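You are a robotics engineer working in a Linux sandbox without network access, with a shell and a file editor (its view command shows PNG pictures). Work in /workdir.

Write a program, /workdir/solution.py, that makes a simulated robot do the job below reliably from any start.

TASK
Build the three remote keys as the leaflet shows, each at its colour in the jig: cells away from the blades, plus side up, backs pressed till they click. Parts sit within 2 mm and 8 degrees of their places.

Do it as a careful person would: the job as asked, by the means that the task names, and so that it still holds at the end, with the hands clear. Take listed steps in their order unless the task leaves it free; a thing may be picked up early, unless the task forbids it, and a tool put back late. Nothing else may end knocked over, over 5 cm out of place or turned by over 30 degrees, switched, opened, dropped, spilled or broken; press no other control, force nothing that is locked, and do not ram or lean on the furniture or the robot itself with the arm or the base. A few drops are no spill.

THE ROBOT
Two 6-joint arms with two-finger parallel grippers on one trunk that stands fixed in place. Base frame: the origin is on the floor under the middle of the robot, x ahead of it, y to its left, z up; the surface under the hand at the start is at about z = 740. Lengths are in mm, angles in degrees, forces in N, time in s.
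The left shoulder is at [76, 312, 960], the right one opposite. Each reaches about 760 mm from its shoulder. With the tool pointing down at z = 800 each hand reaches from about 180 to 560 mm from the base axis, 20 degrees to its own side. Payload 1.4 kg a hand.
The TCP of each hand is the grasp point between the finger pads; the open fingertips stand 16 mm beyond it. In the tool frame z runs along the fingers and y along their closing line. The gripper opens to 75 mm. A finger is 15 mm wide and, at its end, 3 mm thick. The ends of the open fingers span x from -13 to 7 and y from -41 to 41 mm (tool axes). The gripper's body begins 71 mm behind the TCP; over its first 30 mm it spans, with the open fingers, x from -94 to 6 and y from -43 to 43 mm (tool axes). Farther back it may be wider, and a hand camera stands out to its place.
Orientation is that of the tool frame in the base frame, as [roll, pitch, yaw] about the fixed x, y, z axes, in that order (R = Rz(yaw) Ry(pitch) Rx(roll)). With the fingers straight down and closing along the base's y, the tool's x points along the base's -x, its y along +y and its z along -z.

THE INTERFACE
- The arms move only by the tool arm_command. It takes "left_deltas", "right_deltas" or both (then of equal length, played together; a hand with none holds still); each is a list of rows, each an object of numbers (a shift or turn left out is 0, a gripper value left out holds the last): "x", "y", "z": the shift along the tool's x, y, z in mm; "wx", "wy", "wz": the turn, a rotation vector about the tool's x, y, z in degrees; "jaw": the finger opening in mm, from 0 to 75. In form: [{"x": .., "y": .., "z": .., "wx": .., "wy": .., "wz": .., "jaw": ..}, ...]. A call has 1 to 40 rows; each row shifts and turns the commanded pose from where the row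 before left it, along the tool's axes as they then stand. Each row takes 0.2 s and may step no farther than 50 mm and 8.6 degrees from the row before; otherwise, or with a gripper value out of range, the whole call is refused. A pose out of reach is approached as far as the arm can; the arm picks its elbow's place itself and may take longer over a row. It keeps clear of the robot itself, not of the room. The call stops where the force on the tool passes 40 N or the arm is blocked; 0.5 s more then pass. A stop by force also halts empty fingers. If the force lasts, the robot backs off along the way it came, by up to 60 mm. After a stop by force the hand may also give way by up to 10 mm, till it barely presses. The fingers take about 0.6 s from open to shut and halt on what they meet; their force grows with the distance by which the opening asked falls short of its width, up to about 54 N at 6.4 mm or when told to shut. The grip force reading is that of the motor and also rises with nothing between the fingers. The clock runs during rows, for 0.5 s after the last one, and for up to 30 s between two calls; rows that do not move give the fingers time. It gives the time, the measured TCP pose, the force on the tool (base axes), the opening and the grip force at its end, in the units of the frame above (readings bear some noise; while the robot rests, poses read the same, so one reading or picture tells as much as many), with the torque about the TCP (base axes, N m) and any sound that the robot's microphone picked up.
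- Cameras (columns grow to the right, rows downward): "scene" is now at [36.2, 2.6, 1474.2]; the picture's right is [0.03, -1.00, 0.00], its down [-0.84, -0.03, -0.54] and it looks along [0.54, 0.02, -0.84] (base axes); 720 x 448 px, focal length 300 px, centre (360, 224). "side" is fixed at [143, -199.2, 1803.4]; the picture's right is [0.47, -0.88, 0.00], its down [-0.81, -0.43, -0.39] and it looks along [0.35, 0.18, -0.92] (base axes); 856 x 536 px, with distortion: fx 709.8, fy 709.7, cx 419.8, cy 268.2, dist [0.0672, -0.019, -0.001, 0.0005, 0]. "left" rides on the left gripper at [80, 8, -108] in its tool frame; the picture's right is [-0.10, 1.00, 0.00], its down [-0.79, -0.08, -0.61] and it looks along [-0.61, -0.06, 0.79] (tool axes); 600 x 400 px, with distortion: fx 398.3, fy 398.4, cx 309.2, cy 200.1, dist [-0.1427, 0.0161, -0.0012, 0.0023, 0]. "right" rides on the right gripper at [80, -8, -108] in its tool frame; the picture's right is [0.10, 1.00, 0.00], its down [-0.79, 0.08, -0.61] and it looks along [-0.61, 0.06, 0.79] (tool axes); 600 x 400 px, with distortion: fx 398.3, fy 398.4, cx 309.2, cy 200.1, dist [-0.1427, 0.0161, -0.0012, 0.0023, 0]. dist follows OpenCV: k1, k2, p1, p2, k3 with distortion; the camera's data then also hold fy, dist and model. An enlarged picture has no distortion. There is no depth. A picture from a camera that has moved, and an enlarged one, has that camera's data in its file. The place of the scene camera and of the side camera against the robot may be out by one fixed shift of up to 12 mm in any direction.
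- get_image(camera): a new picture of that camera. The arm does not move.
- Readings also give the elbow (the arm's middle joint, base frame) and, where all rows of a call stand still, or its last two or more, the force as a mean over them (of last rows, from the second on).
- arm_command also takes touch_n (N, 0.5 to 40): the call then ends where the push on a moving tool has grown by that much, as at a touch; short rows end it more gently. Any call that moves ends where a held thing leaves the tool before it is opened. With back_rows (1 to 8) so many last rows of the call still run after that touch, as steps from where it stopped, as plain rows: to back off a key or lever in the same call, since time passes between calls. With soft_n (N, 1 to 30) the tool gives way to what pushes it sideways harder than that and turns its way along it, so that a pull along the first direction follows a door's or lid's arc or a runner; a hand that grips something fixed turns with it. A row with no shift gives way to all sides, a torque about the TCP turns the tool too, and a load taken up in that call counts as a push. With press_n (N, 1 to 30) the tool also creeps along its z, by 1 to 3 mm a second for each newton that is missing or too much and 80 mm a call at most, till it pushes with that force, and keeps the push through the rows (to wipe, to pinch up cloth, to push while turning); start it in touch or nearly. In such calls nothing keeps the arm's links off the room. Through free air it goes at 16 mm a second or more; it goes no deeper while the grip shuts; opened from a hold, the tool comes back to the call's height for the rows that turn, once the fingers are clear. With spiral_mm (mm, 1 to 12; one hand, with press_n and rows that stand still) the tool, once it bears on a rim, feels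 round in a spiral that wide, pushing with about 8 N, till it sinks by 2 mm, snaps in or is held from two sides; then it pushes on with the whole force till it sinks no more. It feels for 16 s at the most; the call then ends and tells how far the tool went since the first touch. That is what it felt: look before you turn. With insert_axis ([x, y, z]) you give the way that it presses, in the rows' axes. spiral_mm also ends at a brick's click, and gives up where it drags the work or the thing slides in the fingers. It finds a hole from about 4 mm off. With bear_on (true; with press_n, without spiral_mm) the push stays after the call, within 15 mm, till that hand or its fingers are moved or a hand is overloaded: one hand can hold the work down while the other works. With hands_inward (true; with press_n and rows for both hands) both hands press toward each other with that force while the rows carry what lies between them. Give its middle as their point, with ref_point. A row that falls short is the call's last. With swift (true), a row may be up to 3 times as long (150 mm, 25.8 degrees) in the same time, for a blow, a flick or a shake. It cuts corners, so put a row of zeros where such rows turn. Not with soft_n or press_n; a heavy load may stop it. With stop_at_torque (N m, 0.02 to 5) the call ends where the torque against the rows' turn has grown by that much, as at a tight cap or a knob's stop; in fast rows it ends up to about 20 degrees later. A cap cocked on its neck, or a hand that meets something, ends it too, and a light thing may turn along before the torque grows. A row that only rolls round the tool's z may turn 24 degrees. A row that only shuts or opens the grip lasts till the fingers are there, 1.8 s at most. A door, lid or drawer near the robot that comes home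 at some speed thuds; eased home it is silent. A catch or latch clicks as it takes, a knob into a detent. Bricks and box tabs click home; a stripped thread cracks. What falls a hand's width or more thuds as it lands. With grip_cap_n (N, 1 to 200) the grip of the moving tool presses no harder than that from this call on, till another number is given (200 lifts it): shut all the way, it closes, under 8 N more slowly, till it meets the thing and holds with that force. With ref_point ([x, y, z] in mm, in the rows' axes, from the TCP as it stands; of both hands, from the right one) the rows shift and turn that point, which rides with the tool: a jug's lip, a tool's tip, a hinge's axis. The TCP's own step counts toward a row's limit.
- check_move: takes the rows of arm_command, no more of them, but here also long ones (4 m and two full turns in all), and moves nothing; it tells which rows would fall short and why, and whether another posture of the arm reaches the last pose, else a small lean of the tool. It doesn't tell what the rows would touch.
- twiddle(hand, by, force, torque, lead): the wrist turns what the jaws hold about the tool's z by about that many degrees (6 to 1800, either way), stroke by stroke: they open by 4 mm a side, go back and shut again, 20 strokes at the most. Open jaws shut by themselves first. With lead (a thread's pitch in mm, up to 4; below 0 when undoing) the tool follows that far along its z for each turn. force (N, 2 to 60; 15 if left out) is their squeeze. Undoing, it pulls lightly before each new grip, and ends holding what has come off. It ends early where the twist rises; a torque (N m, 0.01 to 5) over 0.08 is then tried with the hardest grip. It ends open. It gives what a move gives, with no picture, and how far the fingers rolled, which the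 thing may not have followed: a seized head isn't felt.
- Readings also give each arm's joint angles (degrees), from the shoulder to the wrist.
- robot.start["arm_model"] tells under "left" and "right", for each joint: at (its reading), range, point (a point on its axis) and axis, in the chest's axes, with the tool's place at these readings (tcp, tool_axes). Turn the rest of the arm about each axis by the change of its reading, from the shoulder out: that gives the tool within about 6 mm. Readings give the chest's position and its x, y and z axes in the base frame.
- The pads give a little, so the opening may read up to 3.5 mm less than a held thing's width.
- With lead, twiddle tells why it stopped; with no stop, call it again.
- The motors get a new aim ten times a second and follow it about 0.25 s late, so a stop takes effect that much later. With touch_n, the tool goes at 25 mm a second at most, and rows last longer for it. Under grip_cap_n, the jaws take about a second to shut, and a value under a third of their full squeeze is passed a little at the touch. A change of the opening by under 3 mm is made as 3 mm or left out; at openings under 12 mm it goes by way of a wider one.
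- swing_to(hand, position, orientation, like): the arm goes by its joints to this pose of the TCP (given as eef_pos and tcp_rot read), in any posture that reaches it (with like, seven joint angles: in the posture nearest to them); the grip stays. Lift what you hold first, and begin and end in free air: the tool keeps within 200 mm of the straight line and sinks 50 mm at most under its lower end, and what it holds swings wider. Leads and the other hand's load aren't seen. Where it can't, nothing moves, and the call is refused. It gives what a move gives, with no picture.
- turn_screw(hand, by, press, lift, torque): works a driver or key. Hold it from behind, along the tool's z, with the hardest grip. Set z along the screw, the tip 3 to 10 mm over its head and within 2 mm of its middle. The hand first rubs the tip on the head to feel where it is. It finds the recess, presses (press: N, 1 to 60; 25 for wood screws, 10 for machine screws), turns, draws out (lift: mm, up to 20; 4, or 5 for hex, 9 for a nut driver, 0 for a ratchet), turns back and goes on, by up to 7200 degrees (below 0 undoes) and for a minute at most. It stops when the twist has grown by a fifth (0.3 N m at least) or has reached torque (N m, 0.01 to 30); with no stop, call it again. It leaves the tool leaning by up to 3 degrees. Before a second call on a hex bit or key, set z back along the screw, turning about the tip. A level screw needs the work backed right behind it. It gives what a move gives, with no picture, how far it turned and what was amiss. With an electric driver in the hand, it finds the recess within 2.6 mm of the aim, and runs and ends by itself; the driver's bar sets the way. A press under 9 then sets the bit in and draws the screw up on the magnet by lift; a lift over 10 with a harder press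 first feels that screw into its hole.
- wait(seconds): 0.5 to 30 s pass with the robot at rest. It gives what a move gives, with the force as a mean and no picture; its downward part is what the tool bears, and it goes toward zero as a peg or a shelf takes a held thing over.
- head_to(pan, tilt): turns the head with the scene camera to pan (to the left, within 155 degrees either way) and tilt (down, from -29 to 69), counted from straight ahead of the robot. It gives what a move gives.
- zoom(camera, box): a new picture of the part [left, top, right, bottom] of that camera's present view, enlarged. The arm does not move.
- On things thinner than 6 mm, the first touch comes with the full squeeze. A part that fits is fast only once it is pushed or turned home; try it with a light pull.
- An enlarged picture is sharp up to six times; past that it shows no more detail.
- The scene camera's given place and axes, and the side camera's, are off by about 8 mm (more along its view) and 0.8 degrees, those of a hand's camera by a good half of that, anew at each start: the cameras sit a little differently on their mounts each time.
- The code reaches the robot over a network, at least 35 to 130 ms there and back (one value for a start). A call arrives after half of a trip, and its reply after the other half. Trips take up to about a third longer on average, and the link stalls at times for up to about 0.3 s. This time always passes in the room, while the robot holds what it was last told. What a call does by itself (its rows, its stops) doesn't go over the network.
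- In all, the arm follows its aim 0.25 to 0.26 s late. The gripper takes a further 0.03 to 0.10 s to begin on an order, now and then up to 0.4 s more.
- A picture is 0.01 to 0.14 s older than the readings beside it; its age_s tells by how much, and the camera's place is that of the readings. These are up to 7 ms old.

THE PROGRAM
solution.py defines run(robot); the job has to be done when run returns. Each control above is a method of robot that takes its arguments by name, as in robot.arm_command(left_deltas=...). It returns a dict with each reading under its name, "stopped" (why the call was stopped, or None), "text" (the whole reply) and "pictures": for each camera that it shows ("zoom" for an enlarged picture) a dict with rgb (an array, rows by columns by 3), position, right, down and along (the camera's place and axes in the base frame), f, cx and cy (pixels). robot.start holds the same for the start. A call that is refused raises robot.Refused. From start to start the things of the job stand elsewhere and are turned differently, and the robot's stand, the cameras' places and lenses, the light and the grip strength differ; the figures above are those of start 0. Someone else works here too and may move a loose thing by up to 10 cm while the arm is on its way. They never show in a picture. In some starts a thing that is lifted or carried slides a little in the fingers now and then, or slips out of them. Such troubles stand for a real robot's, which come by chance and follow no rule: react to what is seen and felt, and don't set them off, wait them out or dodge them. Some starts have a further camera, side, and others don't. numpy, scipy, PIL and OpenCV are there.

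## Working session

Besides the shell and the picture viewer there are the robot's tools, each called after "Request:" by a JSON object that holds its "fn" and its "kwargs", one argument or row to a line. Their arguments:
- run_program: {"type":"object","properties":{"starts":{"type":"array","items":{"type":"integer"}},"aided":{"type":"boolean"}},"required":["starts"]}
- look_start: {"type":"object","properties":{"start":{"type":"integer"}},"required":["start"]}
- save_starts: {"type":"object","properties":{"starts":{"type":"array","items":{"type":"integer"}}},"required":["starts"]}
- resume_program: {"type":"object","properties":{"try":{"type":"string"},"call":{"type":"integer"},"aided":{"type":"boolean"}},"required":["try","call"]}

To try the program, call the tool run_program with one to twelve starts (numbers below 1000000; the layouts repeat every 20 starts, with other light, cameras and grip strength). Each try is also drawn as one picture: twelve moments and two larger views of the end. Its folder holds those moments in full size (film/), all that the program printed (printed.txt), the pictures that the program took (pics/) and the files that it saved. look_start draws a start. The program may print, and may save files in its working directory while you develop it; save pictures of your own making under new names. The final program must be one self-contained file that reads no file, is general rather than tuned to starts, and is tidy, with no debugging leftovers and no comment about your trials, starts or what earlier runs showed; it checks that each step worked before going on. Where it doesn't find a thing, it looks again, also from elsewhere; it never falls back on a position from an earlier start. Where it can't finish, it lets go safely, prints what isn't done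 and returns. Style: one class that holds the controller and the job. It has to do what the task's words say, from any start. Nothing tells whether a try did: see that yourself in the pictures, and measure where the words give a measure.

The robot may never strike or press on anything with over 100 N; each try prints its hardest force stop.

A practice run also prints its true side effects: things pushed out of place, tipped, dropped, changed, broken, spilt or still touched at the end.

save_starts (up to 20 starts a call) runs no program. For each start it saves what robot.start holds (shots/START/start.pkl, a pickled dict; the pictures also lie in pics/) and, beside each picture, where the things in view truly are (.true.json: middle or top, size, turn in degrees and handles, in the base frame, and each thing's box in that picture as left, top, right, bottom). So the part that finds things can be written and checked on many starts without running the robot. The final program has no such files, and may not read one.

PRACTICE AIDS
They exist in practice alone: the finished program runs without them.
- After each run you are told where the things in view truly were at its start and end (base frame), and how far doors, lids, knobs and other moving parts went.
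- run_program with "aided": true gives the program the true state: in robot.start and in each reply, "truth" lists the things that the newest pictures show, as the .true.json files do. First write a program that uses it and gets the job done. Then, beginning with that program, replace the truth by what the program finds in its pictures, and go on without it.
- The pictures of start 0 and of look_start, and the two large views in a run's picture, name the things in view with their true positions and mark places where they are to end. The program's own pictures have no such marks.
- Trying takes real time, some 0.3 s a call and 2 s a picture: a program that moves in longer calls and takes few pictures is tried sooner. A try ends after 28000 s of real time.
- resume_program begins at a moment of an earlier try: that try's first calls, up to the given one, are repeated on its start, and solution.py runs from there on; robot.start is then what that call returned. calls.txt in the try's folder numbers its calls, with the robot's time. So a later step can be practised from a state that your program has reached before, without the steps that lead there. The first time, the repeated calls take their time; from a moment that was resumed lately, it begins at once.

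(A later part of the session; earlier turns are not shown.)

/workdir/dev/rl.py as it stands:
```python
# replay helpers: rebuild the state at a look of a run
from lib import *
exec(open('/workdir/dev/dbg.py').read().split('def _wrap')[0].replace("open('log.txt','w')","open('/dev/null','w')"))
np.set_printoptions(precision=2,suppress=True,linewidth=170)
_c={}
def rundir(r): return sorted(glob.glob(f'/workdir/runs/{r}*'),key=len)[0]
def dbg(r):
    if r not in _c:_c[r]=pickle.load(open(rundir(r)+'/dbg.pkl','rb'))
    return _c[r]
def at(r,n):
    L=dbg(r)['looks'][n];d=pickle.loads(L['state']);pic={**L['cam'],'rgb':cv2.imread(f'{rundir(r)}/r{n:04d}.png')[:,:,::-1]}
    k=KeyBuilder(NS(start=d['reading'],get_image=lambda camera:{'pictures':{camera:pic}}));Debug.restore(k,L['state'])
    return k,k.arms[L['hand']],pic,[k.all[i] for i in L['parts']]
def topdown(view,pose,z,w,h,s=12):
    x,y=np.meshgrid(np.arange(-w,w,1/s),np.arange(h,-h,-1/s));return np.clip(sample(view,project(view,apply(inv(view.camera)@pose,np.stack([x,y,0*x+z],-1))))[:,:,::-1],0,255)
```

View /workdir/view/a.png

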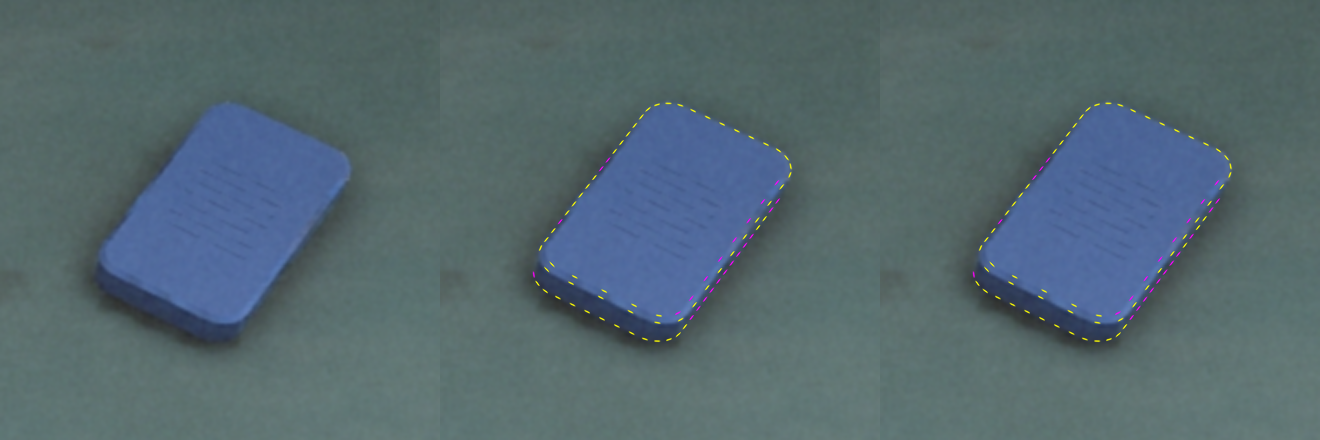

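```bash
cd /workdir && wc -l src/*.py && cat src/d_see.py
```

```text
  103 src/a_geometry.py
  189 src/b_models.py
  272 src/c_vision.py
  331 src/d_see.py
  176 src/e_arm.py
  150 src/f_move.py
   69 src/g_plan.py
  456 src/h_job.py
    3 src/z_run.py
 1749 total
# ---------------------------------------------------------------- the controller and the job

FIXED = np.zeros(6)
FLAT = np.array([2, 2, 0.05, 0.05, 0.05, 3])
FREE = np.array([4, 4, 4, 10, 10, 8])
LEANING = np.array([0.7, 0.7, 0.3, 2, 2, 0.01])
SEEN = np.array([2, 2, 0.8, 2, 2, 3])
SEATED = np.array([0.8, 0.8, 0, 0, 0, 1.2])
ASKEW = np.array([2.5, 2.5, 1.2, 6, 6, 3])
HELD = np.array([1, 1, 1, 3, 3, 3])
GOOD_MATCH = 0.6
TIP = np.array([0, 0, 16, 1])
BIAS_SIZES = np.r_[0.7, 1, 1, 2, 2, 2,  # zero points of the joints
                   12, 12, 3, 0.3, 0.3, 1,  # the head camera's idea of the room
                   3, 3, 3, 2, 2, 2,  # the wrist
                   1, 1, 1, 0.4, 0.4, 0.4,  # play, which changes as the arm moves
                   1, 1, 1]  # sag of the three pitching joints
JOINT_STIFFNESS = np.array([80, 80, 80, 10, 10, 10])  # N m / rad
JOINT_LAG = np.array([[-0.28, -1.4, -0.3, -0.65, -0.48, -0.38],  # by how much a joint stops short, either way
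                      [0.3, 0.75, 0.5, 0.34, 0.5, 0.33]])
JOINT_STEP = np.array([0.06, 0.5, 0.3, 0.25, 0.4, 0.3])  # the least that a joint slips
JOINT_PLAY = np.array([0.11, 0.03, 0.01, 0.03, 0.06, 0.03])  # half of the backlash
JOINT_FLEX = np.array([0.04, 0.05, 0.03, 0.03, 0.05, 0.01])  # share of the motor's lead by which a link yields
CARRY_HEIGHT = 795.0
PATIENCE = 8  # how often a step may fail
ORDER = ("shell", "board", "cell", "back")
TURNING_TILTS = (-29, 47)  # of the hand, as it takes and leaves a cell that it turns over
MOUTH = 3.0  # height over its seat at which a part meets the rim
LEEWAY = {"shell": 1.8, "board": 1.4, "cell": 2.0}  # how far off its seat's middle a part may be seen
RELEASE_GAPS = {"shell": 12, "board": 2, "cell": 3, "back": 12}
GRIPS = {  # x, top, depth and width of what is gripped, the turns of the hand, and whether the part can be fitted so
    "shell": [(3, SHELL_RIM, 5.0, 38, (0, 180), True), (46, 5.2, 3.5, 8.2, (0, 180), False)],
    "board": [(HOLDER_X, HOLDER_RIM, 2.9, 24.8, (*range(54, 127, 9), *range(234, 307, 9)), True),
              (HOLDER_X, HOLDER_RIM, 2.9, 24.8, (*range(-40, 41, 20), *range(140, 221, 20)), False)],
    "cell": [(0, CELL_TOP, 3.0, 20, range(0, 360, 10), True)],
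    "back": [(0, BACK_TOP - 1, 4.5, 38, (0, 180), True), (0, BACK_TOP - 1, 4.5, 68, (90, 270), True)]}


def above(tool, height=CARRY_HEIGHT):
    """The pose drawn up and back till the fingertips are at that height."""
    way = [0, 0, 0.4] - tool[:3, 2]
    return frame(*way * max(height - (tool @ TIP)[2], 0) / way[2]) @ tool


def top_of(part):
    return (part.pose @ [0, 0, part.shape.size[3], 1])[:3]


def rim_of(part, z=0.0):
    return np.array(outline(*part.shape.size[:3], z, "white"))[:, :3]


class KeyBuilder:
    def __init__(self, robot):
        self.robot, self.reading = robot, robot.start
        self.rng = np.random.default_rng(0)
        self.head = self.jig = None
        self.fixtures, self.nests, self.phantoms, self.misses, self.clicked = [], {}, [], [], False
        self.built, self.closed = {colour: {} for colour in COLOURS}, set()
        self.gains = dict.fromkeys(("scene", *MIRROR), 1.0)
        self.parts = [SimpleNamespace(kind=kind, tint=tint, shape=form, pose=None, spread=FREE, last=None)
                      for kind, tint, form in [("shell", c, shell_shape(c)) for c in COLOURS]
                      + [("board", "green", board_shape())] * 3 + [("back", c, back_shape(c)) for c in COLOURS]
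                      + [("cell", "white", PLUS_UP)] * 3]
        self.arms = {hand: self.new_arm(hand) for hand in MIRROR}

    # ------------------------------------------------------------ finding things

    def things(self):
        return self.fixtures + [part for part in self.parts if part.pose is not None]

    def head_view(self):
        """The whole work top, put together from eight enlarged pictures of the head camera."""
        whole = self.robot.get_image(camera="scene")["pictures"]["scene"]
        height, width = whole["rgb"].shape[:2]
        w, h = np.array([width, height]) * whole["f"] / 1800
        rows = []
        for j in (-1, 0):
            rows.append([])
            for i in (-2, -1, 0, 1):
                left, top = whole["cx"] + i * w, whole["cy"] + j * h
                box = [float(side) for side in (left, top, left + w, top + h)]
                tile = self.robot.zoom(camera="scene", box=box)["pictures"]["zoom"]
                k = 1800 / tile["f"]
                warp = np.array([[k, 0, -i * width - k * tile["cx"]], [0, k, -j * height - k * tile["cy"]]])
                rows[-1].append(cv2.warpAffine(np.float32(tile["rgb"]), warp, (width, height),
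                                               borderMode=cv2.BORDER_REPLICATE))
        picture = {"rgb": np.vstack([np.hstack(row) for row in rows]), "f": 1800, "cx": 2 * width, "cy": height}
        return make_view(picture, camera_pose(tile) if self.head is None else self.head, self.gains["scene"])

    def find_fixture(self, view, form, centre, spans):
        """Searches for a fixture round a pose, within one span of x, y and yaw after the other."""
        best, found = 0.5, None
        for x, y, yaw in spans:
            if best < 0.75:
                fixture, span = SimpleNamespace(shape=form, pose=None, spread=FIXED), np.array([x, y, 0, 0, 0, yaw])
                poses = centre @ twist(self.rng.uniform(-span, span, (180 * x, 6)))
                poses = poses[best_guesses(view, form.edges[:100], inv(view.camera) @ poses, 12, 8)]
                poses = np.resize(poses, (4000, 4, 4)) @ twist(self.rng.normal(size=(4000, 6)) * [5, 5, 0, 0, 0, 2])
                share = match(view, fixture, [], poses, np.array([10, 10, 12, 1, 1, 4]), 5, 4)
                if share > best:
                    best, found = share, fixture
        return found

    def find_fixtures(self, view):
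        """Finds the jig and the trays, reads the nests' colours, and trues the head camera up on them."""
        jig = self.find_fixture(view, jig_shape([None] * 3), frame(520, 0, JIG_TOP), [(160, 260, 16)] * 3)
        if jig is None:
            return False
        self.fixtures = [jig] + [self.find_fixture(view, tray_shape(posts), jig.pose @ frame(25, y, TRAY_TOP - JIG_TOP),
                                                   [(15, 15, 2), (60, 60, 8), (160, 120, 16)])
                                 for posts, y in ((LEFT_POSTS, 245), (RIGHT_POSTS, -245))]
        if None in self.fixtures:
            return False
        corners = np.array([[x, y, 0] for x in (-80, 80) for y in (-80, 80)])
        ground = np.vstack([apply(f.pose, corners + [0, 0, TABLE - z])
                            for f, z in zip(self.fixtures, (JIG_TOP, TRAY_TOP, TRAY_TOP))])
        centre = ground.mean(0)
        rise = np.degrees(np.linalg.lstsq((ground - centre)[:, :2], (ground - centre)[:, 2], rcond=None)[0])
        level = frame(*centre[:2], TABLE, roll=-rise[1], pitch=rise[0]) @ frame(*-centre)
        view.camera = level @ view.camera
        for fixture, z in zip(self.fixtures, (JIG_TOP, TRAY_TOP, TRAY_TOP)):
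            fixture.pose = frame(*(level @ fixture.pose)[:2, 3], z, yaw=heading(fixture.pose))
        self.jig = jig
        self.balance("scene", view, [])
        rows = (NEST_PITCH, 0, -NEST_PITCH)
        dots = apply(inv(view.camera) @ self.jig.pose, np.array([[DOT_X, y, 0] for y in rows]))
        blueness = sample(view, project(view, dots)[None])[0] @ [-1, 0, 1]
        colours = [COLOURS[rank] for rank in np.argsort(np.argsort(blueness))]
        self.jig.shape = jig_shape(colours)
        refine(view, self.fixtures, [FLAT * [1, 1, 0, 0, 0, 1]] * 3, self.fixtures,
               camera_spread=np.diag([5, 5, 5, 0.5, 0.5, 0.1]))
        self.head = view.camera
        self.nests = {colour: self.jig.pose @ frame(y=y) for colour, y in zip(colours, rows)}
        return True

    def balance(self, camera, view, others):
        """Sets a camera's gains so that the jig looks a middle grey."""
        spots = [(x, y, 0) for x in range(-40, 70, 15) for y in range(-100, 101, 20)]
        grey = np.median(colours_at(view, self.jig.pose, spots, others), 0)
        gains = np.clip(130, 0.8 * grey.mean(), 1.4 * grey.mean()) / grey
        view.image, view.gradients = view.image * gains, {}
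        self.gains[camera] = self.gains[camera] * gains

    def ground(self, x, y):
        """Height of the table, or of the fixture on it, at a place."""
        for z in (POST_TOP, JIG_TOP, TRAY_TOP):
            if any(depth_inside(fixture, np.array([[x, y, z - 1]]))[0] > 0 for fixture in self.fixtures):
                return z
        return TABLE

    def lay_flat(self, view, part, others, share):
        """Takes the part as lying flat on the table or a fixture if the picture agrees with that."""
        eye, top, yaw = view.camera[:3, 3], top_of(part), heading(part.pose)
        best, part.spread = share - 0.08, FREE
        for level in (POST_TOP, JIG_TOP, TRAY_TOP, TABLE):
            z = level - (6 if (part.kind, level) == ("back", POST_TOP) else 0)
            x, y, _ = eye + (top - eye) * (z + part.shape.size[3] - eye[2]) / (top[2] - eye[2])
            spot = np.array([[x, y, level + 2.5]])
            if self.ground(x, y) == level and all(depth_inside(other, spot)[0] < 0 for other in others):
                for form in (PLUS_UP, MINUS_UP) if part.kind == "cell" else (part.shape,):
                    flat = SimpleNamespace(shape=form, pose=frame(x, y, z, yaw=yaw))
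                    refine(view, [flat], [FLAT], others, reaches=(3, 2, 2))
                    flat_share = agreement(view, flat, others)[0]
                    if flat_share > best + 0.1 * (part.spread is FLAT):
                        best, part.shape, part.pose, part.spread = flat_share, form, flat.pose, FLAT
                if part.spread is FLAT:
                    return best
        return share

    def guesses(self, view, part, centre, shift, n):
        """Poses in which the part might lie, with its top near the centre."""
        lean = self.rng.uniform(0, 1, n) ** 2 * (80 if part.kind == "cell" else 25)
        way = self.rng.uniform(0, 2 * np.pi, n)
        tops = centre + self.rng.normal(size=(n, 3)) * [shift, shift, 0]
        turns = np.outer(self.rng.uniform(-180, 180, n), np.eye(6)[5])
        poses = twist(np.c_[tops, lean * np.cos(way), lean * np.sin(way), 0 * way]) @ twist(turns)
        return poses[openness(view, poses) > 0.25] @ frame(z=-part.shape.size[3])

    def rivals(self, part):
        """The known parts of the same colour."""
        return [other for other in self.parts
                if other is not part and other.pose is not None and other.tint == part.tint]

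    def on_jig(self, points):
        return np.all(abs(apply(inv(self.jig.pose), points) - [7, 0, 0]) < [68, 115, 50], -1)

    def lying_matches(self, view, part, others, near):
        """Fits the part where it was last, where its colour stands out, and in the nests."""
        small = part.kind == "cell"
        size, count = (20, 36) if small else (50, 12 if part.tint == "white" else 6)
        spots = [] if part.last is None else [part.last]
        spots += [spot for spot in blobs(view, part.tint, size, count, lambda points: ~self.on_jig(points), POST_TOP)
                  if not overlaps(view, spot, self.rivals(part))]
        spots += list(blobs(view, part.tint, size, count, self.on_jig, JIG_TOP + part.shape.size[3] + 5))
        spots += [(nest @ [HOLDER_X * small, 0, SHELL_RIM, 1])[:3] for nest in self.nests.values()]
        for spot in filter(near, spots):
            trial = SimpleNamespace(**vars(part))
            level = int(np.clip(view.focal[0] / norm(spot - view.camera[:3, 3]) * (1 if small else 2), 2, 5))
            poses = self.guesses(view, part, spot, 2.5 if small else 4, 1500 if small else 5000)
            share = match(view, trial, others, poses, FREE, level, 3, lambda thing: -slope(thing.pose) / 500)
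            if part.kind in ("shell", "board") and share > 0.3:
                share = match(view, trial, others, trial.pose @ [frame(), frame(yaw=180)], FREE, 2, 2,
                              lambda thing: part.kind == "shell" and blade_vote(view, thing, others) / 200)
            if share > 0.5 - 0.15 * small:
                share = self.lay_flat(view, trial, others, share)
                if small and trial.spread is FREE:
                    share -= 0.15 + min(slope(trial.pose), 90 if part.last is None else 25) / 200
                if part.tint != "white" or stands_out(view, trial, others):
                    yield share, trial

    def leaning_matches(self, view, cell, others, near):
        """Fits a cell that leans on a post, or on a side of the jig, against which it is dim."""
        ring = [frame(yaw=yaw) @ frame(5.85) for yaw in range(0, 360, 6)]
        walls = [(self.fixtures[1].pose @ frame(CELL_POST_X, y) @ ring, False) for y in POST_ROWS]
        for k, (out, half) in enumerate(((70.5, 117.5), (117.5, 70.5)) * 2):
            side = self.jig.pose @ frame(7, 0, TABLE - JIG_TOP, yaw=90 * k)
            walls.append(([side @ frame(out, y) for y in np.arange(-half, half)], True))
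        for feet, dim in walls:
            height = JIG_TOP - TABLE if dim else POST_TOP - TRAY_TOP
            leans = [frame(height / np.tan(lean), pitch=np.degrees(lean)) @ frame(-10)
                     for lean in np.arange(np.arcsin(height / 20), 1.15, 0.05)]
            poses = np.reshape([foot @ leans for foot in feet if near(foot[:3, 3])], (-1, 4, 4))
            poses = poses[openness(view, poses) > (0.45 if dim else 0.15)]
            if len(poses):
                trial = SimpleNamespace(shape=dim_shape(cell) if dim else cell.shape)
                share = match(view, trial, others, poses, LEANING, 2, 4) * (0.8 if dim else 0.9)
                yield share, SimpleNamespace(**{**vars(cell), "pose": trial.pose, "spread": LEANING})

    def suspicion(self, part):
        """By how much less a match counts: far from the work, or where an earlier one came to nothing."""
        top = top_of(part)
        gap = min(z - self.ground(x, y) for x, y, z in apply(part.pose, rim_of(part)[::4]))
        x, y, _, _ = inv(self.jig.pose) @ [*top, 1]
        if abs(y) > 540 or x > 290 or gap > 25 or top[2] < self.ground(*top[:2]) - 7:
            return 1
        remote = x > 200 or abs(y) > 470 or (part.last is not None and norm(top - part.last) > 130)
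        return 0.1 * (remote + sum(kind == part.kind and norm(top - spot) < 5 for kind, spot in self.phantoms))

    def is_mistaken(self, view, trial, rivals, others):
        """Whether a match is mostly hidden, has the wrong looks, or is really that of a known part."""
        top = top_of(trial)
        level = top[2] + (3 if trial.kind == "cell" else -3)
        higher = [rival for rival in rivals if rival.kind != trial.kind and top_of(rival)[2] > level]
        return (overlaps(view, top, higher)
                or any(rival.kind == trial.kind and norm((top_of(rival) - top)[:2]) < 12 for rival in rivals)
                or agreement(view, trial, others)[1] < 0.25 * len(trial.shape.edges)
                or not has_colour(view, trial, others) or (trial.kind == "back" and is_hollow(view, trial, others)))

    def find(self, view, part, others, reach=np.inf):
        """Searches the view for the part, within reach of where it was, and puts it at the best good match."""
        def near(spot):
            return part.last is None or norm(spot - part.last) < reach

        best, others = 0, [other for other in others if other is not part]
        leaning = self.leaning_matches(view, part, others, near) if part.kind == "cell" else ()
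        for share, trial in chain(self.lying_matches(view, part, others, near), leaning):
            share -= self.suspicion(trial)
            if (share > max(best, 0.45 if trial.spread is LEANING else GOOD_MATCH)
                    and not self.is_mistaken(view, trial, self.rivals(part), others)):
                best, part.shape, part.pose, part.spread = share, trial.shape, trial.pose, trial.spread
                if best > (0.9 if part.kind == "cell" else 0.85):
                    break
        return best

    def track(self, view, part, close=False):
        """Fits the part where it was last seen, or searches round there. Tells whether it was found.

        Close to the fingers their shadow spoils the picture, and the earlier pose counts for more.
        A steep part that is seen edge-on keeps its pose.
        """
        others = [other for other in view.others if other is not part]
        ways = [(dim_shape(part), part.spread / 12, 0.4), (part.shape, part.spread, 0.4),
                (dim_shape(part), part.spread, 0.55)]
        for form, spread, least in ways[not close:2 + (part.kind == "cell")]:
            trial = SimpleNamespace(**{**vars(part), "shape": form})
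            refine(view, [trial], [spread], others)
            share = agreement(view, trial, others)[0]
            stayed = norm(offset(part.pose, trial.pose)) < 1.5
            if share > (least if stayed else 0.65) and (spread is not part.spread or has_colour(view, trial, others)):
                part.pose = trial.pose
                if part.spread is FREE:
                    self.lay_flat(view, part, others, share)
                if part.kind == "shell" and blade_vote(view, part, others) < -12:
                    part.pose = part.pose @ frame(yaw=180)
                break
        else:
            if slope(part.pose) < 25 or openness(view, part.pose) > 0.3:
                self.lose(part)
                self.find(view, part, others, 30)
        part.spread = FLAT if part.spread is FLAT else SEEN
        return part.pose is not None

    def lose(self, part):
        """Forgets where a part is; a key that had it must be built anew from there."""
        part.last, part.pose = top_of(part), None
        for key in self.built.values():
            if key.get(part.kind) is part:
                for kind in ORDER[ORDER.index(part.kind):]:
                    key.pop(kind, None)

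    def follow(self, view, key):
        """Keeps up with the parts of a key, which shift within their play."""
        shift = np.eye(4)
        for part in key.values():
            others = [other for other in view.others if other is not part]
            old, part.pose = part.pose, shift @ part.pose
            best = max(agreement(view, part, others)[0], 0.55)
            for start in (part.pose, old):
                trial = SimpleNamespace(shape=part.shape, pose=start)
                refine(view, [trial], [SEATED], others)
                share, count = agreement(view, trial, others)
                if count > 30 and share > best:
                    best, part.pose = share, trial.pose
            shift = part.pose @ inv(old)

    def survey(self):
        """Checks on all parts with the head camera, both arms being out of its way."""
        for arm in self.arms.values():
            self.park(arm)
        view = self.head_view()
        if self.jig is None and not self.find_fixtures(view):
            raise RuntimeError("the jig and the trays are not in sight")
        for parts in (self.loose_parts(), [part for key in self.built.values() for part in key.values()]):
            for part in sorted(parts, key=lambda part: -ORDER.index(part.kind)):
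                if part.pose is not None and is_gone(view, part, self.things()):
                    self.lose(part)
            for part in parts:
                if part.pose is None:
                    self.find(view, part, self.things())
```

```bash
cd /workdir && cat dev/final.py dev/mk.py dev/ph.py dev/hv.py; ls dev shots | head -150
```

```text
# builds the clean solution.py
import glob,re
s=''.join(open(f).read() for f in sorted(glob.glob('/workdir/src/[a-z]_*.py')))
s=''.join(l for l in s.splitlines(True) if not l.rstrip().endswith('#D'))
s=re.sub(r'\n*\n(# -{20,})',r'\n\n\n\1',s);s=re.sub(r'\n*\n(    # -{20,})',r'\n\n\1',s);s=re.sub(r'\n*\n(def |class )',r'\n\n\n\1',s)
compile(s,'s','exec');open('/workdir/solution.py','w').write(s)
for i,l in enumerate(s.split('\n'),1):
    if len(l)>120 or 'self.log' in l: print(i,len(l),l[:100])
print(s.count('\n'),'lines')
# usage: mk.py MAIN [RUN CALL]  -> builds solution.py with the debugging harness (and a saved state)
import sys,glob,pickle,base64,zlib
s=''.join(open(f).read() for f in sorted(glob.glob('/workdir/src/[a-y]_*.py')))+open('/workdir/dev/dbg.py').read()+open(f'/workdir/dev/{sys.argv[1]}.py').read()
if len(sys.argv)>2:
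    d=pickle.load(open(glob.glob(f'/workdir/runs/{sys.argv[2]}*/dbg.pkl')[0],'rb'))
    n=int(sys.argv[3]);d=d['states'][n] if n in d['states'] else d['looks'][n]['state']
    s+=f'\nN0={sys.argv[-1]}\nimport base64,zlib\nSTATE=zlib.decompress(base64.b64decode({base64.b64encode(zlib.compress(d))!r}))\n'
compile(s,'s','exec');open('/workdir/solution.py','w').write(s)
from t3 import *
for r in sys.argv[1:]:
    L=load('0[01][09]*start'+r);k=KeyBuilder(Stub(L));v=k.head_view();k.find_fixtures(v)
    Q=[k.find(v,p,k.things()) for p in k.parts];o=f'{r} real min {min(Q[:9]):.2f} cells {np.array(Q[9:])} '
    for i in (0,1,2,3,6,7,8,9):
        e=NS(**vars(k.parts[i]));e.pose=None;q=k.find(v,e,k.things())
        if q: o+=f' {e.kind}{e.tint[0]} {q:.2f} {(inv(k.jig.pose)@e.pose)[:3,3].round()} s{slope(e.pose):.0f}'
    print(o,flush=True)
# hv.py cols RUN:n:x,y ... : head pictures round a place, with the state after the survey
from rl import *
ims=[];lab=[]
for a in sys.argv[2:]:
    r,n,xy=a.split(':');n=int(n);D=dbg(r);n=min(D['heads'],key=lambda m:abs(m-n));H=D['heads'][n]
    v=NS(**H['view'],image=cv2.imread(f'{rundir(r)}/h{n:04d}.png')[:,:,::-1].astype(np.float32),gradients={})
    k=KeyBuilder(NS(start=pickle.loads(H['state'])['reading']));Debug.restore(k,D['states'][n]);v.camera=k.head
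    ims.append(around(v,NS(pose=frame(*eval(xy),752)),150,1.5,k.things()[3:],k.things()));lab.append(f'{r[4:]} {n}')
sheet(ims,int(sys.argv[1]),'/workdir/view/a.png',1,lab)
dev:
base.py
bl.py
bv.py
calib1.pkl
calib1.py
calib2.py
calib_core.py
ck.py
cl.py
dbg.py
dr.py
e.py
e1.py
e2.py
e3.py
e4.py
e5.py
e6.py
e7.py
e8.py
e9.py
ed.py
final.py
hf.py
hv.py
kin.py
kin0.py
ks.py
lg
lib.py
m1.py
m2.py
m3.py
m4.py
mk.py
mv.py
ov.py
ov2.py
ph.py
pr.py
pr2.py
rl.py
sheet.py
sm
t.py
t1.py
t2.py
t3.py
t4.py
t5.py
tr.py
util.py
x.py
x1.py
zz.py

shots:
0
1
10
11
12
13
14
15
16
17
18
19
2
3
4
5
6
7
8
9
```

```bash
cd /workdir && cat src/h_job.py
```

```text
    # ------------------------------------------------------------ handling the parts

    def pick(self, part, seat):
        """Picks the part up. Returns the arm, and the turn by which it can go straight to its seat."""
        if slope(part.pose) > 25:
            self.inspect(part)
        for _ in range(4):
            _, arm, grasp, turn = self.plan(part, seat)
            if arm is None or sum(norm(miss[:3, 3] - top_of(part)) < 35 for miss in self.misses) > 2:
                self.misses = []
                self.inspect(part)
                self.drag(part)
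                continue
            self.travel(arm, above(frame(z=5) @ part.pose @ grasp.pose), max(grasp.opening, 45))
            before, form = part.pose, part.shape
            view = self.look(arm, part)
            if part.kind == "cell" and slope(part.pose) < 25:
                part.shape = self.upper_side(arm, view, part)
            if part.shape is not form:
                part.spread = FREE
                self.look(arm, part)
            elif norm(offset(before, part.pose)) < 12:
                break
        else:
            raise RuntimeError(f"a {part.kind} can't be gripped where it lies")
        self.glide(arm, [frame(z=15) @ part.pose @ grasp.pose], 10, grasp.opening)
        self.look(arm, part)
        side = min((grasp.opening - grasp.width) / 4, 1.2)
        self.servo(arm, frame(z=8) @ part.pose @ grasp.pose, [1.5, 1.5, 2, 2, 2, 2])
        self.look(arm, part)
        if norm(offset(before, part.pose)) > 20:
            raise RuntimeError(f"a {part.kind} has moved")
        for slack in (1, 1.3, 1.6):
            if not self.servo(arm, part.pose @ grasp.pose, slack * np.array([side, side, 0.6, 1.2, 2, 2]), calls=12):
                break
            self.look(arm, part)
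        tool, arm.width = self.tool(arm), grasp.width
        self.set_jaw(arm, grasp.width - (5.5 if part.kind == "board" else 3.5))
        if not self.holds(arm):
            part.spread = FREE
            self.misses.append(tool)
            self.set_jaw(arm, grasp.opening + 3)
            raise RuntimeError(f"the fingers have missed a {part.kind}")
        middle = inv(tool) @ part.pose @ [grasp.x, 0, 0, 1]
        arm.part, arm.hold = part, frame(y=-middle[1]) @ inv(tool) @ part.pose
        self.rise(arm)
        self.look(arm)
        return arm, turn

    def bring(self, arm, colour, place, tolerance, rounds, calls):
        """Moves the held part to that place against its seat, till a new picture finds it there."""
        for i in range(rounds):
            goal = self.seat_of(arm.part.kind, colour) @ place @ inv(arm.hold)
            if not self.servo(arm, goal, (1 + 0.15 * i) * np.array(tolerance), arm.hold[:, 3], calls):
                break
            self.look(arm, colour=colour)

    def tuck_in(self, arm, colour, turn):
        """Dips one corner of the held part into its seat, and draws it against the walls there."""
        m, shallow = MIRROR[arm.hand], arm.part.kind == "back"
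        lean = 0.9 if shallow else 1.3
        slant = frame(roll=2 * lean * m, pitch=-lean) @ frame(yaw=turn)
        self.bring(arm, colour, frame(0.9, 0.9 * m, MOUTH + 3.5) @ slant, [0.8, 0.8, 1.5, 1, 0.7, 0.6], 4, 12)
        self.bring(arm, colour, frame(0.9, 0.9 * m, MOUTH) @ slant, [1.5, 1.5, 1.3, 2, 2, 2], 1, 3)
        seat, point = self.seat_of(arm.part.kind, colour), arm.hold[:, 3]
        corner, place = seat @ frame(-1.8, -1.8 * m, 1.2), inv(seat) @ self.tool(arm) @ point
        for pull in np.arange(0.5, 3, 0.4):
            self.push(arm, seat[:3, :3] @ [-pull, -m * pull, -3], point, corner @ slant @ inv(arm.hold))
            before, place = place, inv(seat) @ self.tool(arm) @ point
            short, still = max(place[0], m * place[1]), norm(place - before) < 0.4
            if (still and pull > 1.5 and short < 0) if shallow else place[2] < 2 and (still or short < -0.5):
                break
        self.log("tucked %.1f" % pull, fm(place[:3]))  #D
        if shallow:
            self.push(arm, seat[:3, :3] @ [-1, -m, -5], point, corner @ frame(yaw=turn) @ inv(arm.hold))

    def press(self, arm, point, limit):
        """Presses a back down, harder and harder till it clicks."""
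        for force in range(8, limit + 1, 3):
            if self.clicked:
                break
            self.push(arm, [0, 0, -force], point)
        self.log("pressed", force - 3 * self.clicked, fm(self.reading[arm.hand + "_ft_force"]))  #D

    def snap_on(self, arm, colour, turn):
        """Sets the held back on its shell and presses it home, anew if there is no click."""
        self.clicked = False
        for limit in (23, 26, 29, 32):
            self.tuck_in(arm, colour, turn)
            self.set_jaw(arm, arm.width - 8)
            self.press(arm, arm.hold[:, 3], limit)
            self.push(arm, [0, 0, -2], arm.hold[:, 3])
            self.look(arm)
            if self.clicked:
                return
            self.glide(arm, [frame(z=25) @ self.tool(arm)], 6)
            self.check_seat(arm, colour)
        raise RuntimeError(f"the {colour} back doesn't click")

    def let_go(self, arm, gap):
        part, arm.part = arm.part, None
        part.pose, part.spread = self.tool(arm) @ arm.hold, FREE
        self.set_jaw(arm, arm.width + gap)
        if self.reading[arm.hand + "_opening"] < arm.width + 0.3:
            self.set_jaw(arm, arm.width + gap + 3)
        self.rise(arm)

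    def free_places(self, part):
        """Places on the table in front of the jig where no other part lies."""
        taken = [other.last if other.pose is None else top_of(other) for other in self.parts if other is not part]
        places = [(self.jig.pose @ [-160 if part.kind == "shell" else -135, y - self.jig.pose[1, 3], 0, 1])[:2]
                  for y in range(-150, 151, 50)]
        return [place for place in places if all(norm(place - spot[:2]) > 95 for spot in taken if spot is not None)]

    def turn_over(self, arm):
        """Stands the held cell on edge and lets it go on the move; a second pass tips it if it still stands."""
        cell, best = arm.part, (np.inf, None)
        for place in self.free_places(cell):
            for yaw in (-90, -60, 60, 90):
                ends = [frame(*place, TABLE + 15, yaw=yaw) @ pointing_down(way, 0, 0, 0, TURNING_TILTS[1])
                        @ frame(z=-TIP[2]) for way in (45, -50)]
                cost = sum(self.strain(arm, end) + self.crowding(end, 30, cell) for end in ends) + 0.1 * abs(place[1])
                best = min(best, (cost, place, ends), key=lambda option: option[0])
        if best[1] is None:
            raise RuntimeError("there is no place to turn a cell over")
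        _, place, (start, end) = best
        self.travel(arm, above(start))
        self.look(arm)
        self.servo(arm, start, [6, 6, 2, 3, 3, 5], calls=6)
        arm.part, cell.shape, cell.pose, cell.last = None, PLUS_UP, None, np.r_[place, TABLE + CELL_TOP]
        self.glide(arm, [end], 25, 32, 2)
        self.travel(arm, above(start), 6)
        self.servo(arm, frame(z=-2) @ start, [3, 3, 2, 3, 3, 5], calls=6)
        self.glide(arm, [frame(z=-2) @ end], 12)
        if not self.search(cell, False):
            raise RuntimeError("a cell was lost in turning it over")

    def set_down(self, arm, seat):
        """Lays the held part flat on a free place in front of the jig, to be gripped anew."""
        part, options = arm.part, []
        for x, y in self.free_places(part):
            for turn in range(-180, 180, 15):
                wrong = {"cell": 0, "back": 90 - abs(abs(turn) - 90)}.get(part.kind, abs(turn))
                flat = frame(x, y, TABLE, yaw=heading(seat) + turn) @ inv(arm.hold)
                for lean in (0, -12, 12, -24, 24):
                    tool = flat @ frame(z=16, pitch=lean) @ frame(z=-16)
                    options.append((0.3 * wrong + 2 * abs(lean) + 0.1 * abs(y - 0.5 * seat[1, 3]), tool))
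        best = np.inf, None
        for cost, tool in sorted(options, key=lambda option: option[0]):
            cost += 0.5 * self.strain(arm, tool) if cost < best[0] else 0
            cost += self.crowding(frame(z=5) @ tool, arm.width, part) if cost < best[0] else 0
            best = min(best, (cost, tool), key=lambda option: option[0])
        if best[1] is None:
            raise RuntimeError("there is no place to set a part down")
        goal = best[1] @ arm.hold
        self.travel(arm, above(frame(z=10) @ best[1]))
        for height, tolerance in ((12, [4, 4, 3, 3, 3, 4]), (0, [4, 4, 0.8, 1.5, 1.5, 4])):
            self.look(arm)
            tool = goal @ inv(arm.hold)
            tips = np.array([(x, y * arm.width / 2, 16) for x in (-5.2, 5.2) for y in (-1, 1)])
            lowest = np.vstack([apply(goal, rim_of(part)), apply(tool, tips)])[:, 2].min()
            self.servo(arm, frame(z=TABLE + height - lowest) @ tool, tolerance, arm.hold[:, 3], 6)
        self.let_go(arm, 8)
        part.pose = frame(*part.pose[:2, 3], TABLE, yaw=heading(part.pose))
        self.inspect(part)

    def seat_of(self, kind, colour):
        """The pose that a part has in the finished key."""
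        built = self.built[colour]
        if kind == "shell":
            return self.nests[colour]
        if kind == "cell":
            return built["board"].pose @ frame(HOLDER_X, 0, BOARD_TOP)
        return built["shell"].pose @ frame(z=SHELL_FLOOR if kind == "board" else SHELL_RIM - BACK_LIP)

    def fetch(self, part, colour):
        """Gets the part into a hand that can take it to its seat, and takes it above that."""
        for _ in range(5):
            seat = self.seat_of(part.kind, colour)
            arm, turn = self.pick(part, seat)
            if turn is None:
                self.set_down(arm, seat)
            elif part.shape is MINUS_UP:
                self.turn_over(arm)
            else:
                self.travel(arm, above(frame(z=10) @ seat @ frame(yaw=turn) @ inv(arm.hold), CARRY_HEIGHT + 5))
                return arm, turn
        raise RuntimeError(f"no grasp takes a {part.kind} to its place")

    def check_seat(self, arm, colour):
        """Makes sure that what the held part goes into is still there."""
        view = self.look(arm, colour=colour)
        base = self.built[colour].get("board" if arm.part.kind == "cell" else "shell")
        if base and is_gone(view, base, view.others):
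            self.lose(base)
            raise RuntimeError(f"the {base.kind} of the {colour} key has left its place")

    def insert(self, arm, colour, turn):
        """Puts the held part into its seat and lets it go."""
        part = arm.part
        self.check_seat(arm, colour)
        self.glide(arm, [self.seat_of(part.kind, colour) @ frame(z=MOUTH + 10, yaw=turn) @ inv(arm.hold)], 10)
        self.look(arm, colour=colour)
        if part.kind == "cell":
            self.bring(arm, colour, frame(z=MOUTH + 2.9, yaw=turn), [0.35, 0.35, 1.3, 4, 4, 10], 5, 10)
        elif part.kind == "back":
            self.snap_on(arm, colour, turn)
        else:
            self.tuck_in(arm, colour, turn)
            self.push(arm, [0, 0, -0.5], arm.hold[:, 3])
        self.let_go(arm, RELEASE_GAPS[part.kind])

    def misfit(self, part, colour):
        """Shift and turn of a part against its seat."""
        step = inv(self.seat_of(part.kind, colour)) @ part.pose
        period = {"cell": 0.001, "back": 180}.get(part.kind, 360)
        return np.r_[step[:3, 3], (heading(step) + period / 2) % period - period / 2]

    def at_seat(self, part, colour):
        return part.shape is not MINUS_UP and np.all(abs(self.misfit(part, colour)) < 6)

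    def view_from(self, arm, place, turn=0.0):
        """Takes the open hand to where its camera looks down on a place, turned aside by that angle."""
        poses = [above(pointing_down(*place[:2], JIG_TOP, bearing(arm.hand, place), tilt) @ frame(yaw=-turn)
                       @ frame(back), CARRY_HEIGHT + 5 + 0.6 * tilt * abs(np.sin(np.radians(turn))))
                 for tilt in range(0, 50, 8) for back in (10, 45)]
        pose = min(poses, key=lambda pose: self.strain(arm, pose))
        if self.strain(arm, pose) < np.inf:
            self.travel(arm, pose, 75)

    def inspect(self, part):
        """Looks at a loose part from near by; at a steep one from the side that its face is turned to."""
        arm = self.nearest_arm(top_of(part))
        x, y, _, _ = frame(yaw=-bearing(arm.hand, top_of(part))) @ part.pose[:, 2]
        self.view_from(arm, top_of(part), np.clip(np.degrees(np.arctan2(-y, 0.3 - x)), -75, 75))
        self.look(arm, part)

    def seated(self, arm, part, colour, lean):
        """Looks for a part at its seat, and tells whether it lies in it, leaning no more than that."""
        self.view_from(arm, self.seat_of(part.kind, colour)[:3, 3])
        part.spread = FREE
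        view = self.look(arm, colour=colour)
        seat, others = self.seat_of(part.kind, colour), [other for other in view.others if other is not part]
        flat, free = SimpleNamespace(**vars(part)), SimpleNamespace(**vars(part))
        draws = self.rng.normal(size=(4000, 6))
        share = match(view, flat, others, seat @ twist(draws[:300] * SEATED), SEATED, 2, 2)
        free_share = match(view, free, others, seat @ frame(z=1.5) @ twist(draws * ASKEW), ASKEW, 2, 4)
        self.log("SEATED?", part.kind, fm([*self.misfit(free, colour), slope(free.pose)]), "flat", fm(self.misfit(flat, colour)[[0, 1, 3]]), "%.2f %.2f" % (share, free_share))  #D
        level = share > free_share - 0.02 or (slope(free.pose) < lean and share > free_share - 0.35)
        sits = level and share > GOOD_MATCH and np.all(abs(self.misfit(flat, colour)) < [LEEWAY[part.kind]] * 3 + [3])
        if sits or free_share > GOOD_MATCH:
            part.pose, part.spread = (flat.pose, FLAT) if sits else (free.pose, SEEN)
        else:
            view = self.look(arm, part)
        if part.kind == "cell" and slope(part.pose) < 25:
            part.shape = self.upper_side(arm, view, part)
        if part.kind == "shell" and blade_vote(view, part, others) < -12:
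            part.pose = part.pose @ frame(yaw=180)
        return sits and self.at_seat(part, colour)

    def touch_pose(self, arm, spot):
        """The easiest pose in which the lowest edge of the shut fingers rests on a spot."""
        return min((pointing_down(*spot[:3], bearing(arm.hand, spot), tilt) @ frame(-5.2, 0, -TIP[2])
                    for tilt in np.linspace(8, 42, 9)), key=lambda pose: self.strain(arm, pose))

    def touch(self, arm, spot):
        """Sets the shut fingers lightly on a spot, and returns their point of touch."""
        tool = self.touch_pose(arm, spot)
        point = inv(tool) @ spot
        self.travel(arm, above(frame(z=10) @ tool), 0)
        self.glide(arm, [frame(z=14) @ tool], 10)
        self.look(arm)
        self.servo(arm, frame(z=3) @ tool, [1.2, 1.2, 1.2, 3, 3, 5], point, 12)
        self.push(arm, [0, 0, -1], point, tool)
        self.push(arm, [0, 0, -4], point)
        return point

    def rub(self, arm, point, way):
        """Draws the touching fingers that way, pulling harder while they stick."""
        along, start, pull = way / norm(way), self.tool(arm), 1.0
        gone = 0
        while gone < norm(way) and pull < 5:
            goal = frame(*along * (gone + np.clip((norm(way) - gone) / 3, 1, 6))) @ start
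            self.push(arm, pull * along - [0, 0, 4], point, goal)
            before, gone = gone, ((self.tool(arm) - start) @ point)[:3] @ along
            pull += 0.4 * (gone < before + 1)

    def drag(self, part):
        """Slides a part that can't be gripped where it lies toward a place where it can."""
        pose, rim, options = part.pose, rim_of(part, 2.5), []
        others = [thing for thing in self.things() if thing is not part]
        overlap = max(max(depth_inside(other, apply(pose, rim)).max() for other in others), 0)
        for angle in range(0, 360, 45):
            for distance in (12, 25, 38, 50):
                way = (frame(yaw=angle) @ frame(distance))[:3, 3]
                part.pose = frame(*way) @ pose
                if any(depth_inside(other, apply(part.pose, rim)).max() > overlap + 0.5 for other in others):
                    break
                options.append((min(self.plan(part, None)[0], 500 + abs(part.pose[0, 3] - 380)) + 0.3 * distance, way))
        part.pose = pose
        way = min(options, key=lambda option: option[0], default=(0, np.array([-10, 0, 0])))[1]
        ahead = np.clip(way @ pose[:3, 0], -20, 20) * (part.kind == "back")
        spot = pose @ frame(ahead) @ [*part.shape.touch, 1]
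        arm = self.nearest_arm(spot)
        self.lose(part)
        self.phantoms.append((part.kind, part.last))
        self.rub(arm, self.touch(arm, spot), way)
        self.push(arm, [0, 0, 0])
        part.last = part.last + way
        if not self.search(part, False):
            raise RuntimeError(f"a {part.kind} was lost in dragging")

    def nudge(self, arm, part, colour, astray, force):
        """Rubs a part that has stuck on the rim of its seat toward that seat, and presses it down."""
        gap = (self.seat_of(part.kind, colour) - part.pose)[:2, 3]
        way = np.r_[gap + 10 * part.pose[:2, 2], 0] + 1e-6
        point = self.touch(arm, part.pose @ [*part.shape.touch, 1])
        if astray:
            self.rub(arm, point, way / norm(way) * (norm(gap) + (1 if part.kind == "cell" else 4)))
        self.push(arm, [0, 0, -force], point)
        if colour in self.closed:
            self.press(arm, point, 26)
        self.log("rubbed", fm((inv(self.seat_of(part.kind, colour)) @ self.tool(arm) @ point)[:3]))  #D
        self.push(arm, [0, 0, 0])

    def nearest_arm(self, place):
        return self.arms["left" if place[1] > 0 else "right"]

    def prepare(self):
        self.note(self.robot.head_to(pan=0, tilt=57))
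        self.survey()
        for arm in self.arms.values():
            self.calibrate(arm)

    def loose_parts(self):
        placed = [id(part) for key in self.built.values() for part in key.values()]
        return [part for part in self.parts if id(part) not in placed]

    def choose(self, kind, colour):
        """The loose part for this seat that is there already, or easiest to take there."""
        fitting = [part for part in self.loose_parts()
                   if part.kind == kind and (kind in ("board", "cell") or part.tint == colour)]
        for part in fitting:
            if part.pose is None:
                self.search(part, all(other.pose is None for other in fitting))
        known, seat = [part for part in fitting if part.pose is not None], self.seat_of(kind, colour)
        if not known:
            self.phantoms = []
            raise RuntimeError(f"a {kind} is nowhere to be seen")
        return min(known, key=lambda part: 0 if self.at_seat(part, colour) else self.plan(part, seat)[0])

    def search(self, part, everywhere):
        """Looks for a part with the hands' cameras, where it is likely and then all over, till it is seen twice."""
        last, tray = part.last, self.fixtures[1 if part.kind in ("shell", "cell") else 2]
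        likely = (tray.pose @ [60, 0, 0, 1] if last is None else last)[:2]
        views = [((fixture.pose @ [x, 0, 0, 1])[:2], 0) for x in (60, -60, 160) for fixture in self.fixtures]
        views += [((self.jig.pose @ [0, 130 * side, 0, 1])[:2], -60 * side) for side in (1, -1)]
        views.sort(key=lambda view: norm(view[0] - likely))
        for place, turn in [(likely, turn) for turn in (0, 50, -50)] + views * everywhere:
            arm = self.nearest_arm(place)
            self.view_from(arm, place, turn + self.rng.uniform(-15, 15))
            view = self.look(arm)
            if self.find(view, part, view.others) and self.attempt(self.inspect, part):
                return True
            part.pose, part.last = None, last
        return False

    def clear_way(self, part, colour):
        """Moves other loose parts off the part's seat, and from where the fingers go beside it."""
        points = np.vstack([part.shape.edges[:, :3], np.array(outline(50, 56, 0, 3, "white"))[:, :3]])
        points = np.vstack([apply(self.seat_of(part.kind, colour) @ frame(z=z), points) for z in (0, 3, 6)])
        for other in self.loose_parts():
            if other is not part and other.pose is not None and depth_inside(other, points).max() > -2.5:
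                arm, _ = self.pick(other, None)
                self.set_down(arm, self.jig.pose @ frame(y=-400 * MIRROR[arm.hand]))

    def settle(self, arm, part, colour):
        """Works on a part at its seat till it is seen to lie in it. A cell is pressed in any case."""
        small = part.kind == "cell"
        for nudges in range(5):
            lean = 4.5 + 0.7 * nudges if small else 90 if colour in self.closed else 1.5
            sits = self.seated(arm, part, colour, lean)
            if sits and (nudges or not small):
                self.built[colour][part.kind] = part
                return True
            if nudges == 4 or not self.at_seat(part, colour):
                return False
            self.nudge(arm, part, colour, not sits, 11 + 4 * nudges if small else 6)

    def fit_part(self, kind, colour):
        """Puts a part of this kind into the key. Once the back has clicked, the key counts as one shell."""
        part = self.choose(kind, colour)
        if kind != "back" and self.at_seat(part, colour) and self.settle(self.nearest_arm(top_of(part)), part, colour):
            return
        self.clear_way(part, colour)
        arm, turn = self.fetch(part, colour)
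        self.insert(arm, colour, turn)
        if kind == "back":
            if not self.clicked:
                raise RuntimeError(f"the {colour} back has come off again")
            key, self.built[colour] = self.built[colour], {}
            self.parts = [other for other in self.parts if id(other) not in map(id, (key["board"], key["cell"], part))]
            self.closed.add(colour)
            part = key["shell"]
            part.shape = key_shape(colour)
        if not self.settle(arm, part, colour):
            raise RuntimeError(f"the {part.kind} of the {colour} key doesn't go home")

    def recover(self):
        """Gets the hands empty after a step went wrong, and looks where everything is."""
        for arm in self.arms.values():
            if arm.part and not self.holds(arm):
                self.lose(arm.part)
                arm.part.last[2] = JIG_TOP + SHELL_RIM
                arm.part = None
            if arm.part:
                self.set_down(arm, self.jig.pose)
        self.survey()

    def withdraw(self, arm):
        """Lays down what the hand still holds, right where it is, and takes the hand clear."""
        if arm.part:
            x, y, z = arm.part.pose[:3, 3]
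            self.attempt(self.glide, arm, [frame(z=self.ground(x, y) + 3 - z) @ self.tool(arm)], 3)
            self.let_go(arm, 8)
        self.park(arm)

    def open_steps(self):
        return [(kind, colour) for kind in ORDER for colour in COLOURS
                if kind not in self.built[colour] and (kind == "shell" or colour not in self.closed)]

    def attempt(self, action, *arguments):
        """Runs an action, and tells whether it went through."""
        try:
            action(*arguments)
        except (RuntimeError, ValueError, self.robot.Refused) as trouble:
            print(f"{action.__name__}: {trouble}")
            return False
        return True

    def build(self):
        failures, given_up = dict.fromkeys(self.open_steps(), 0), set()
        ready = any(self.attempt(self.prepare) for _ in range(3))
        while ready and (steps := [step for step in self.open_steps() if step[1] not in given_up]):
            if not self.attempt(self.fit_part, *steps[0]):
                failures[steps[0]] += 1
                if failures[steps[0]] == PATIENCE:
                    given_up.add(steps[0][1])
                ready = any(self.attempt(self.recover) for _ in range(PATIENCE))
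            elif steps[0][0] not in dict(self.open_steps()):
                self.attempt(self.survey)
        for arm in self.arms.values():
            self.attempt(self.withdraw, arm)
        for kind, colour in self.open_steps():
            print(f"not done: the {kind} of the {colour} key")
```

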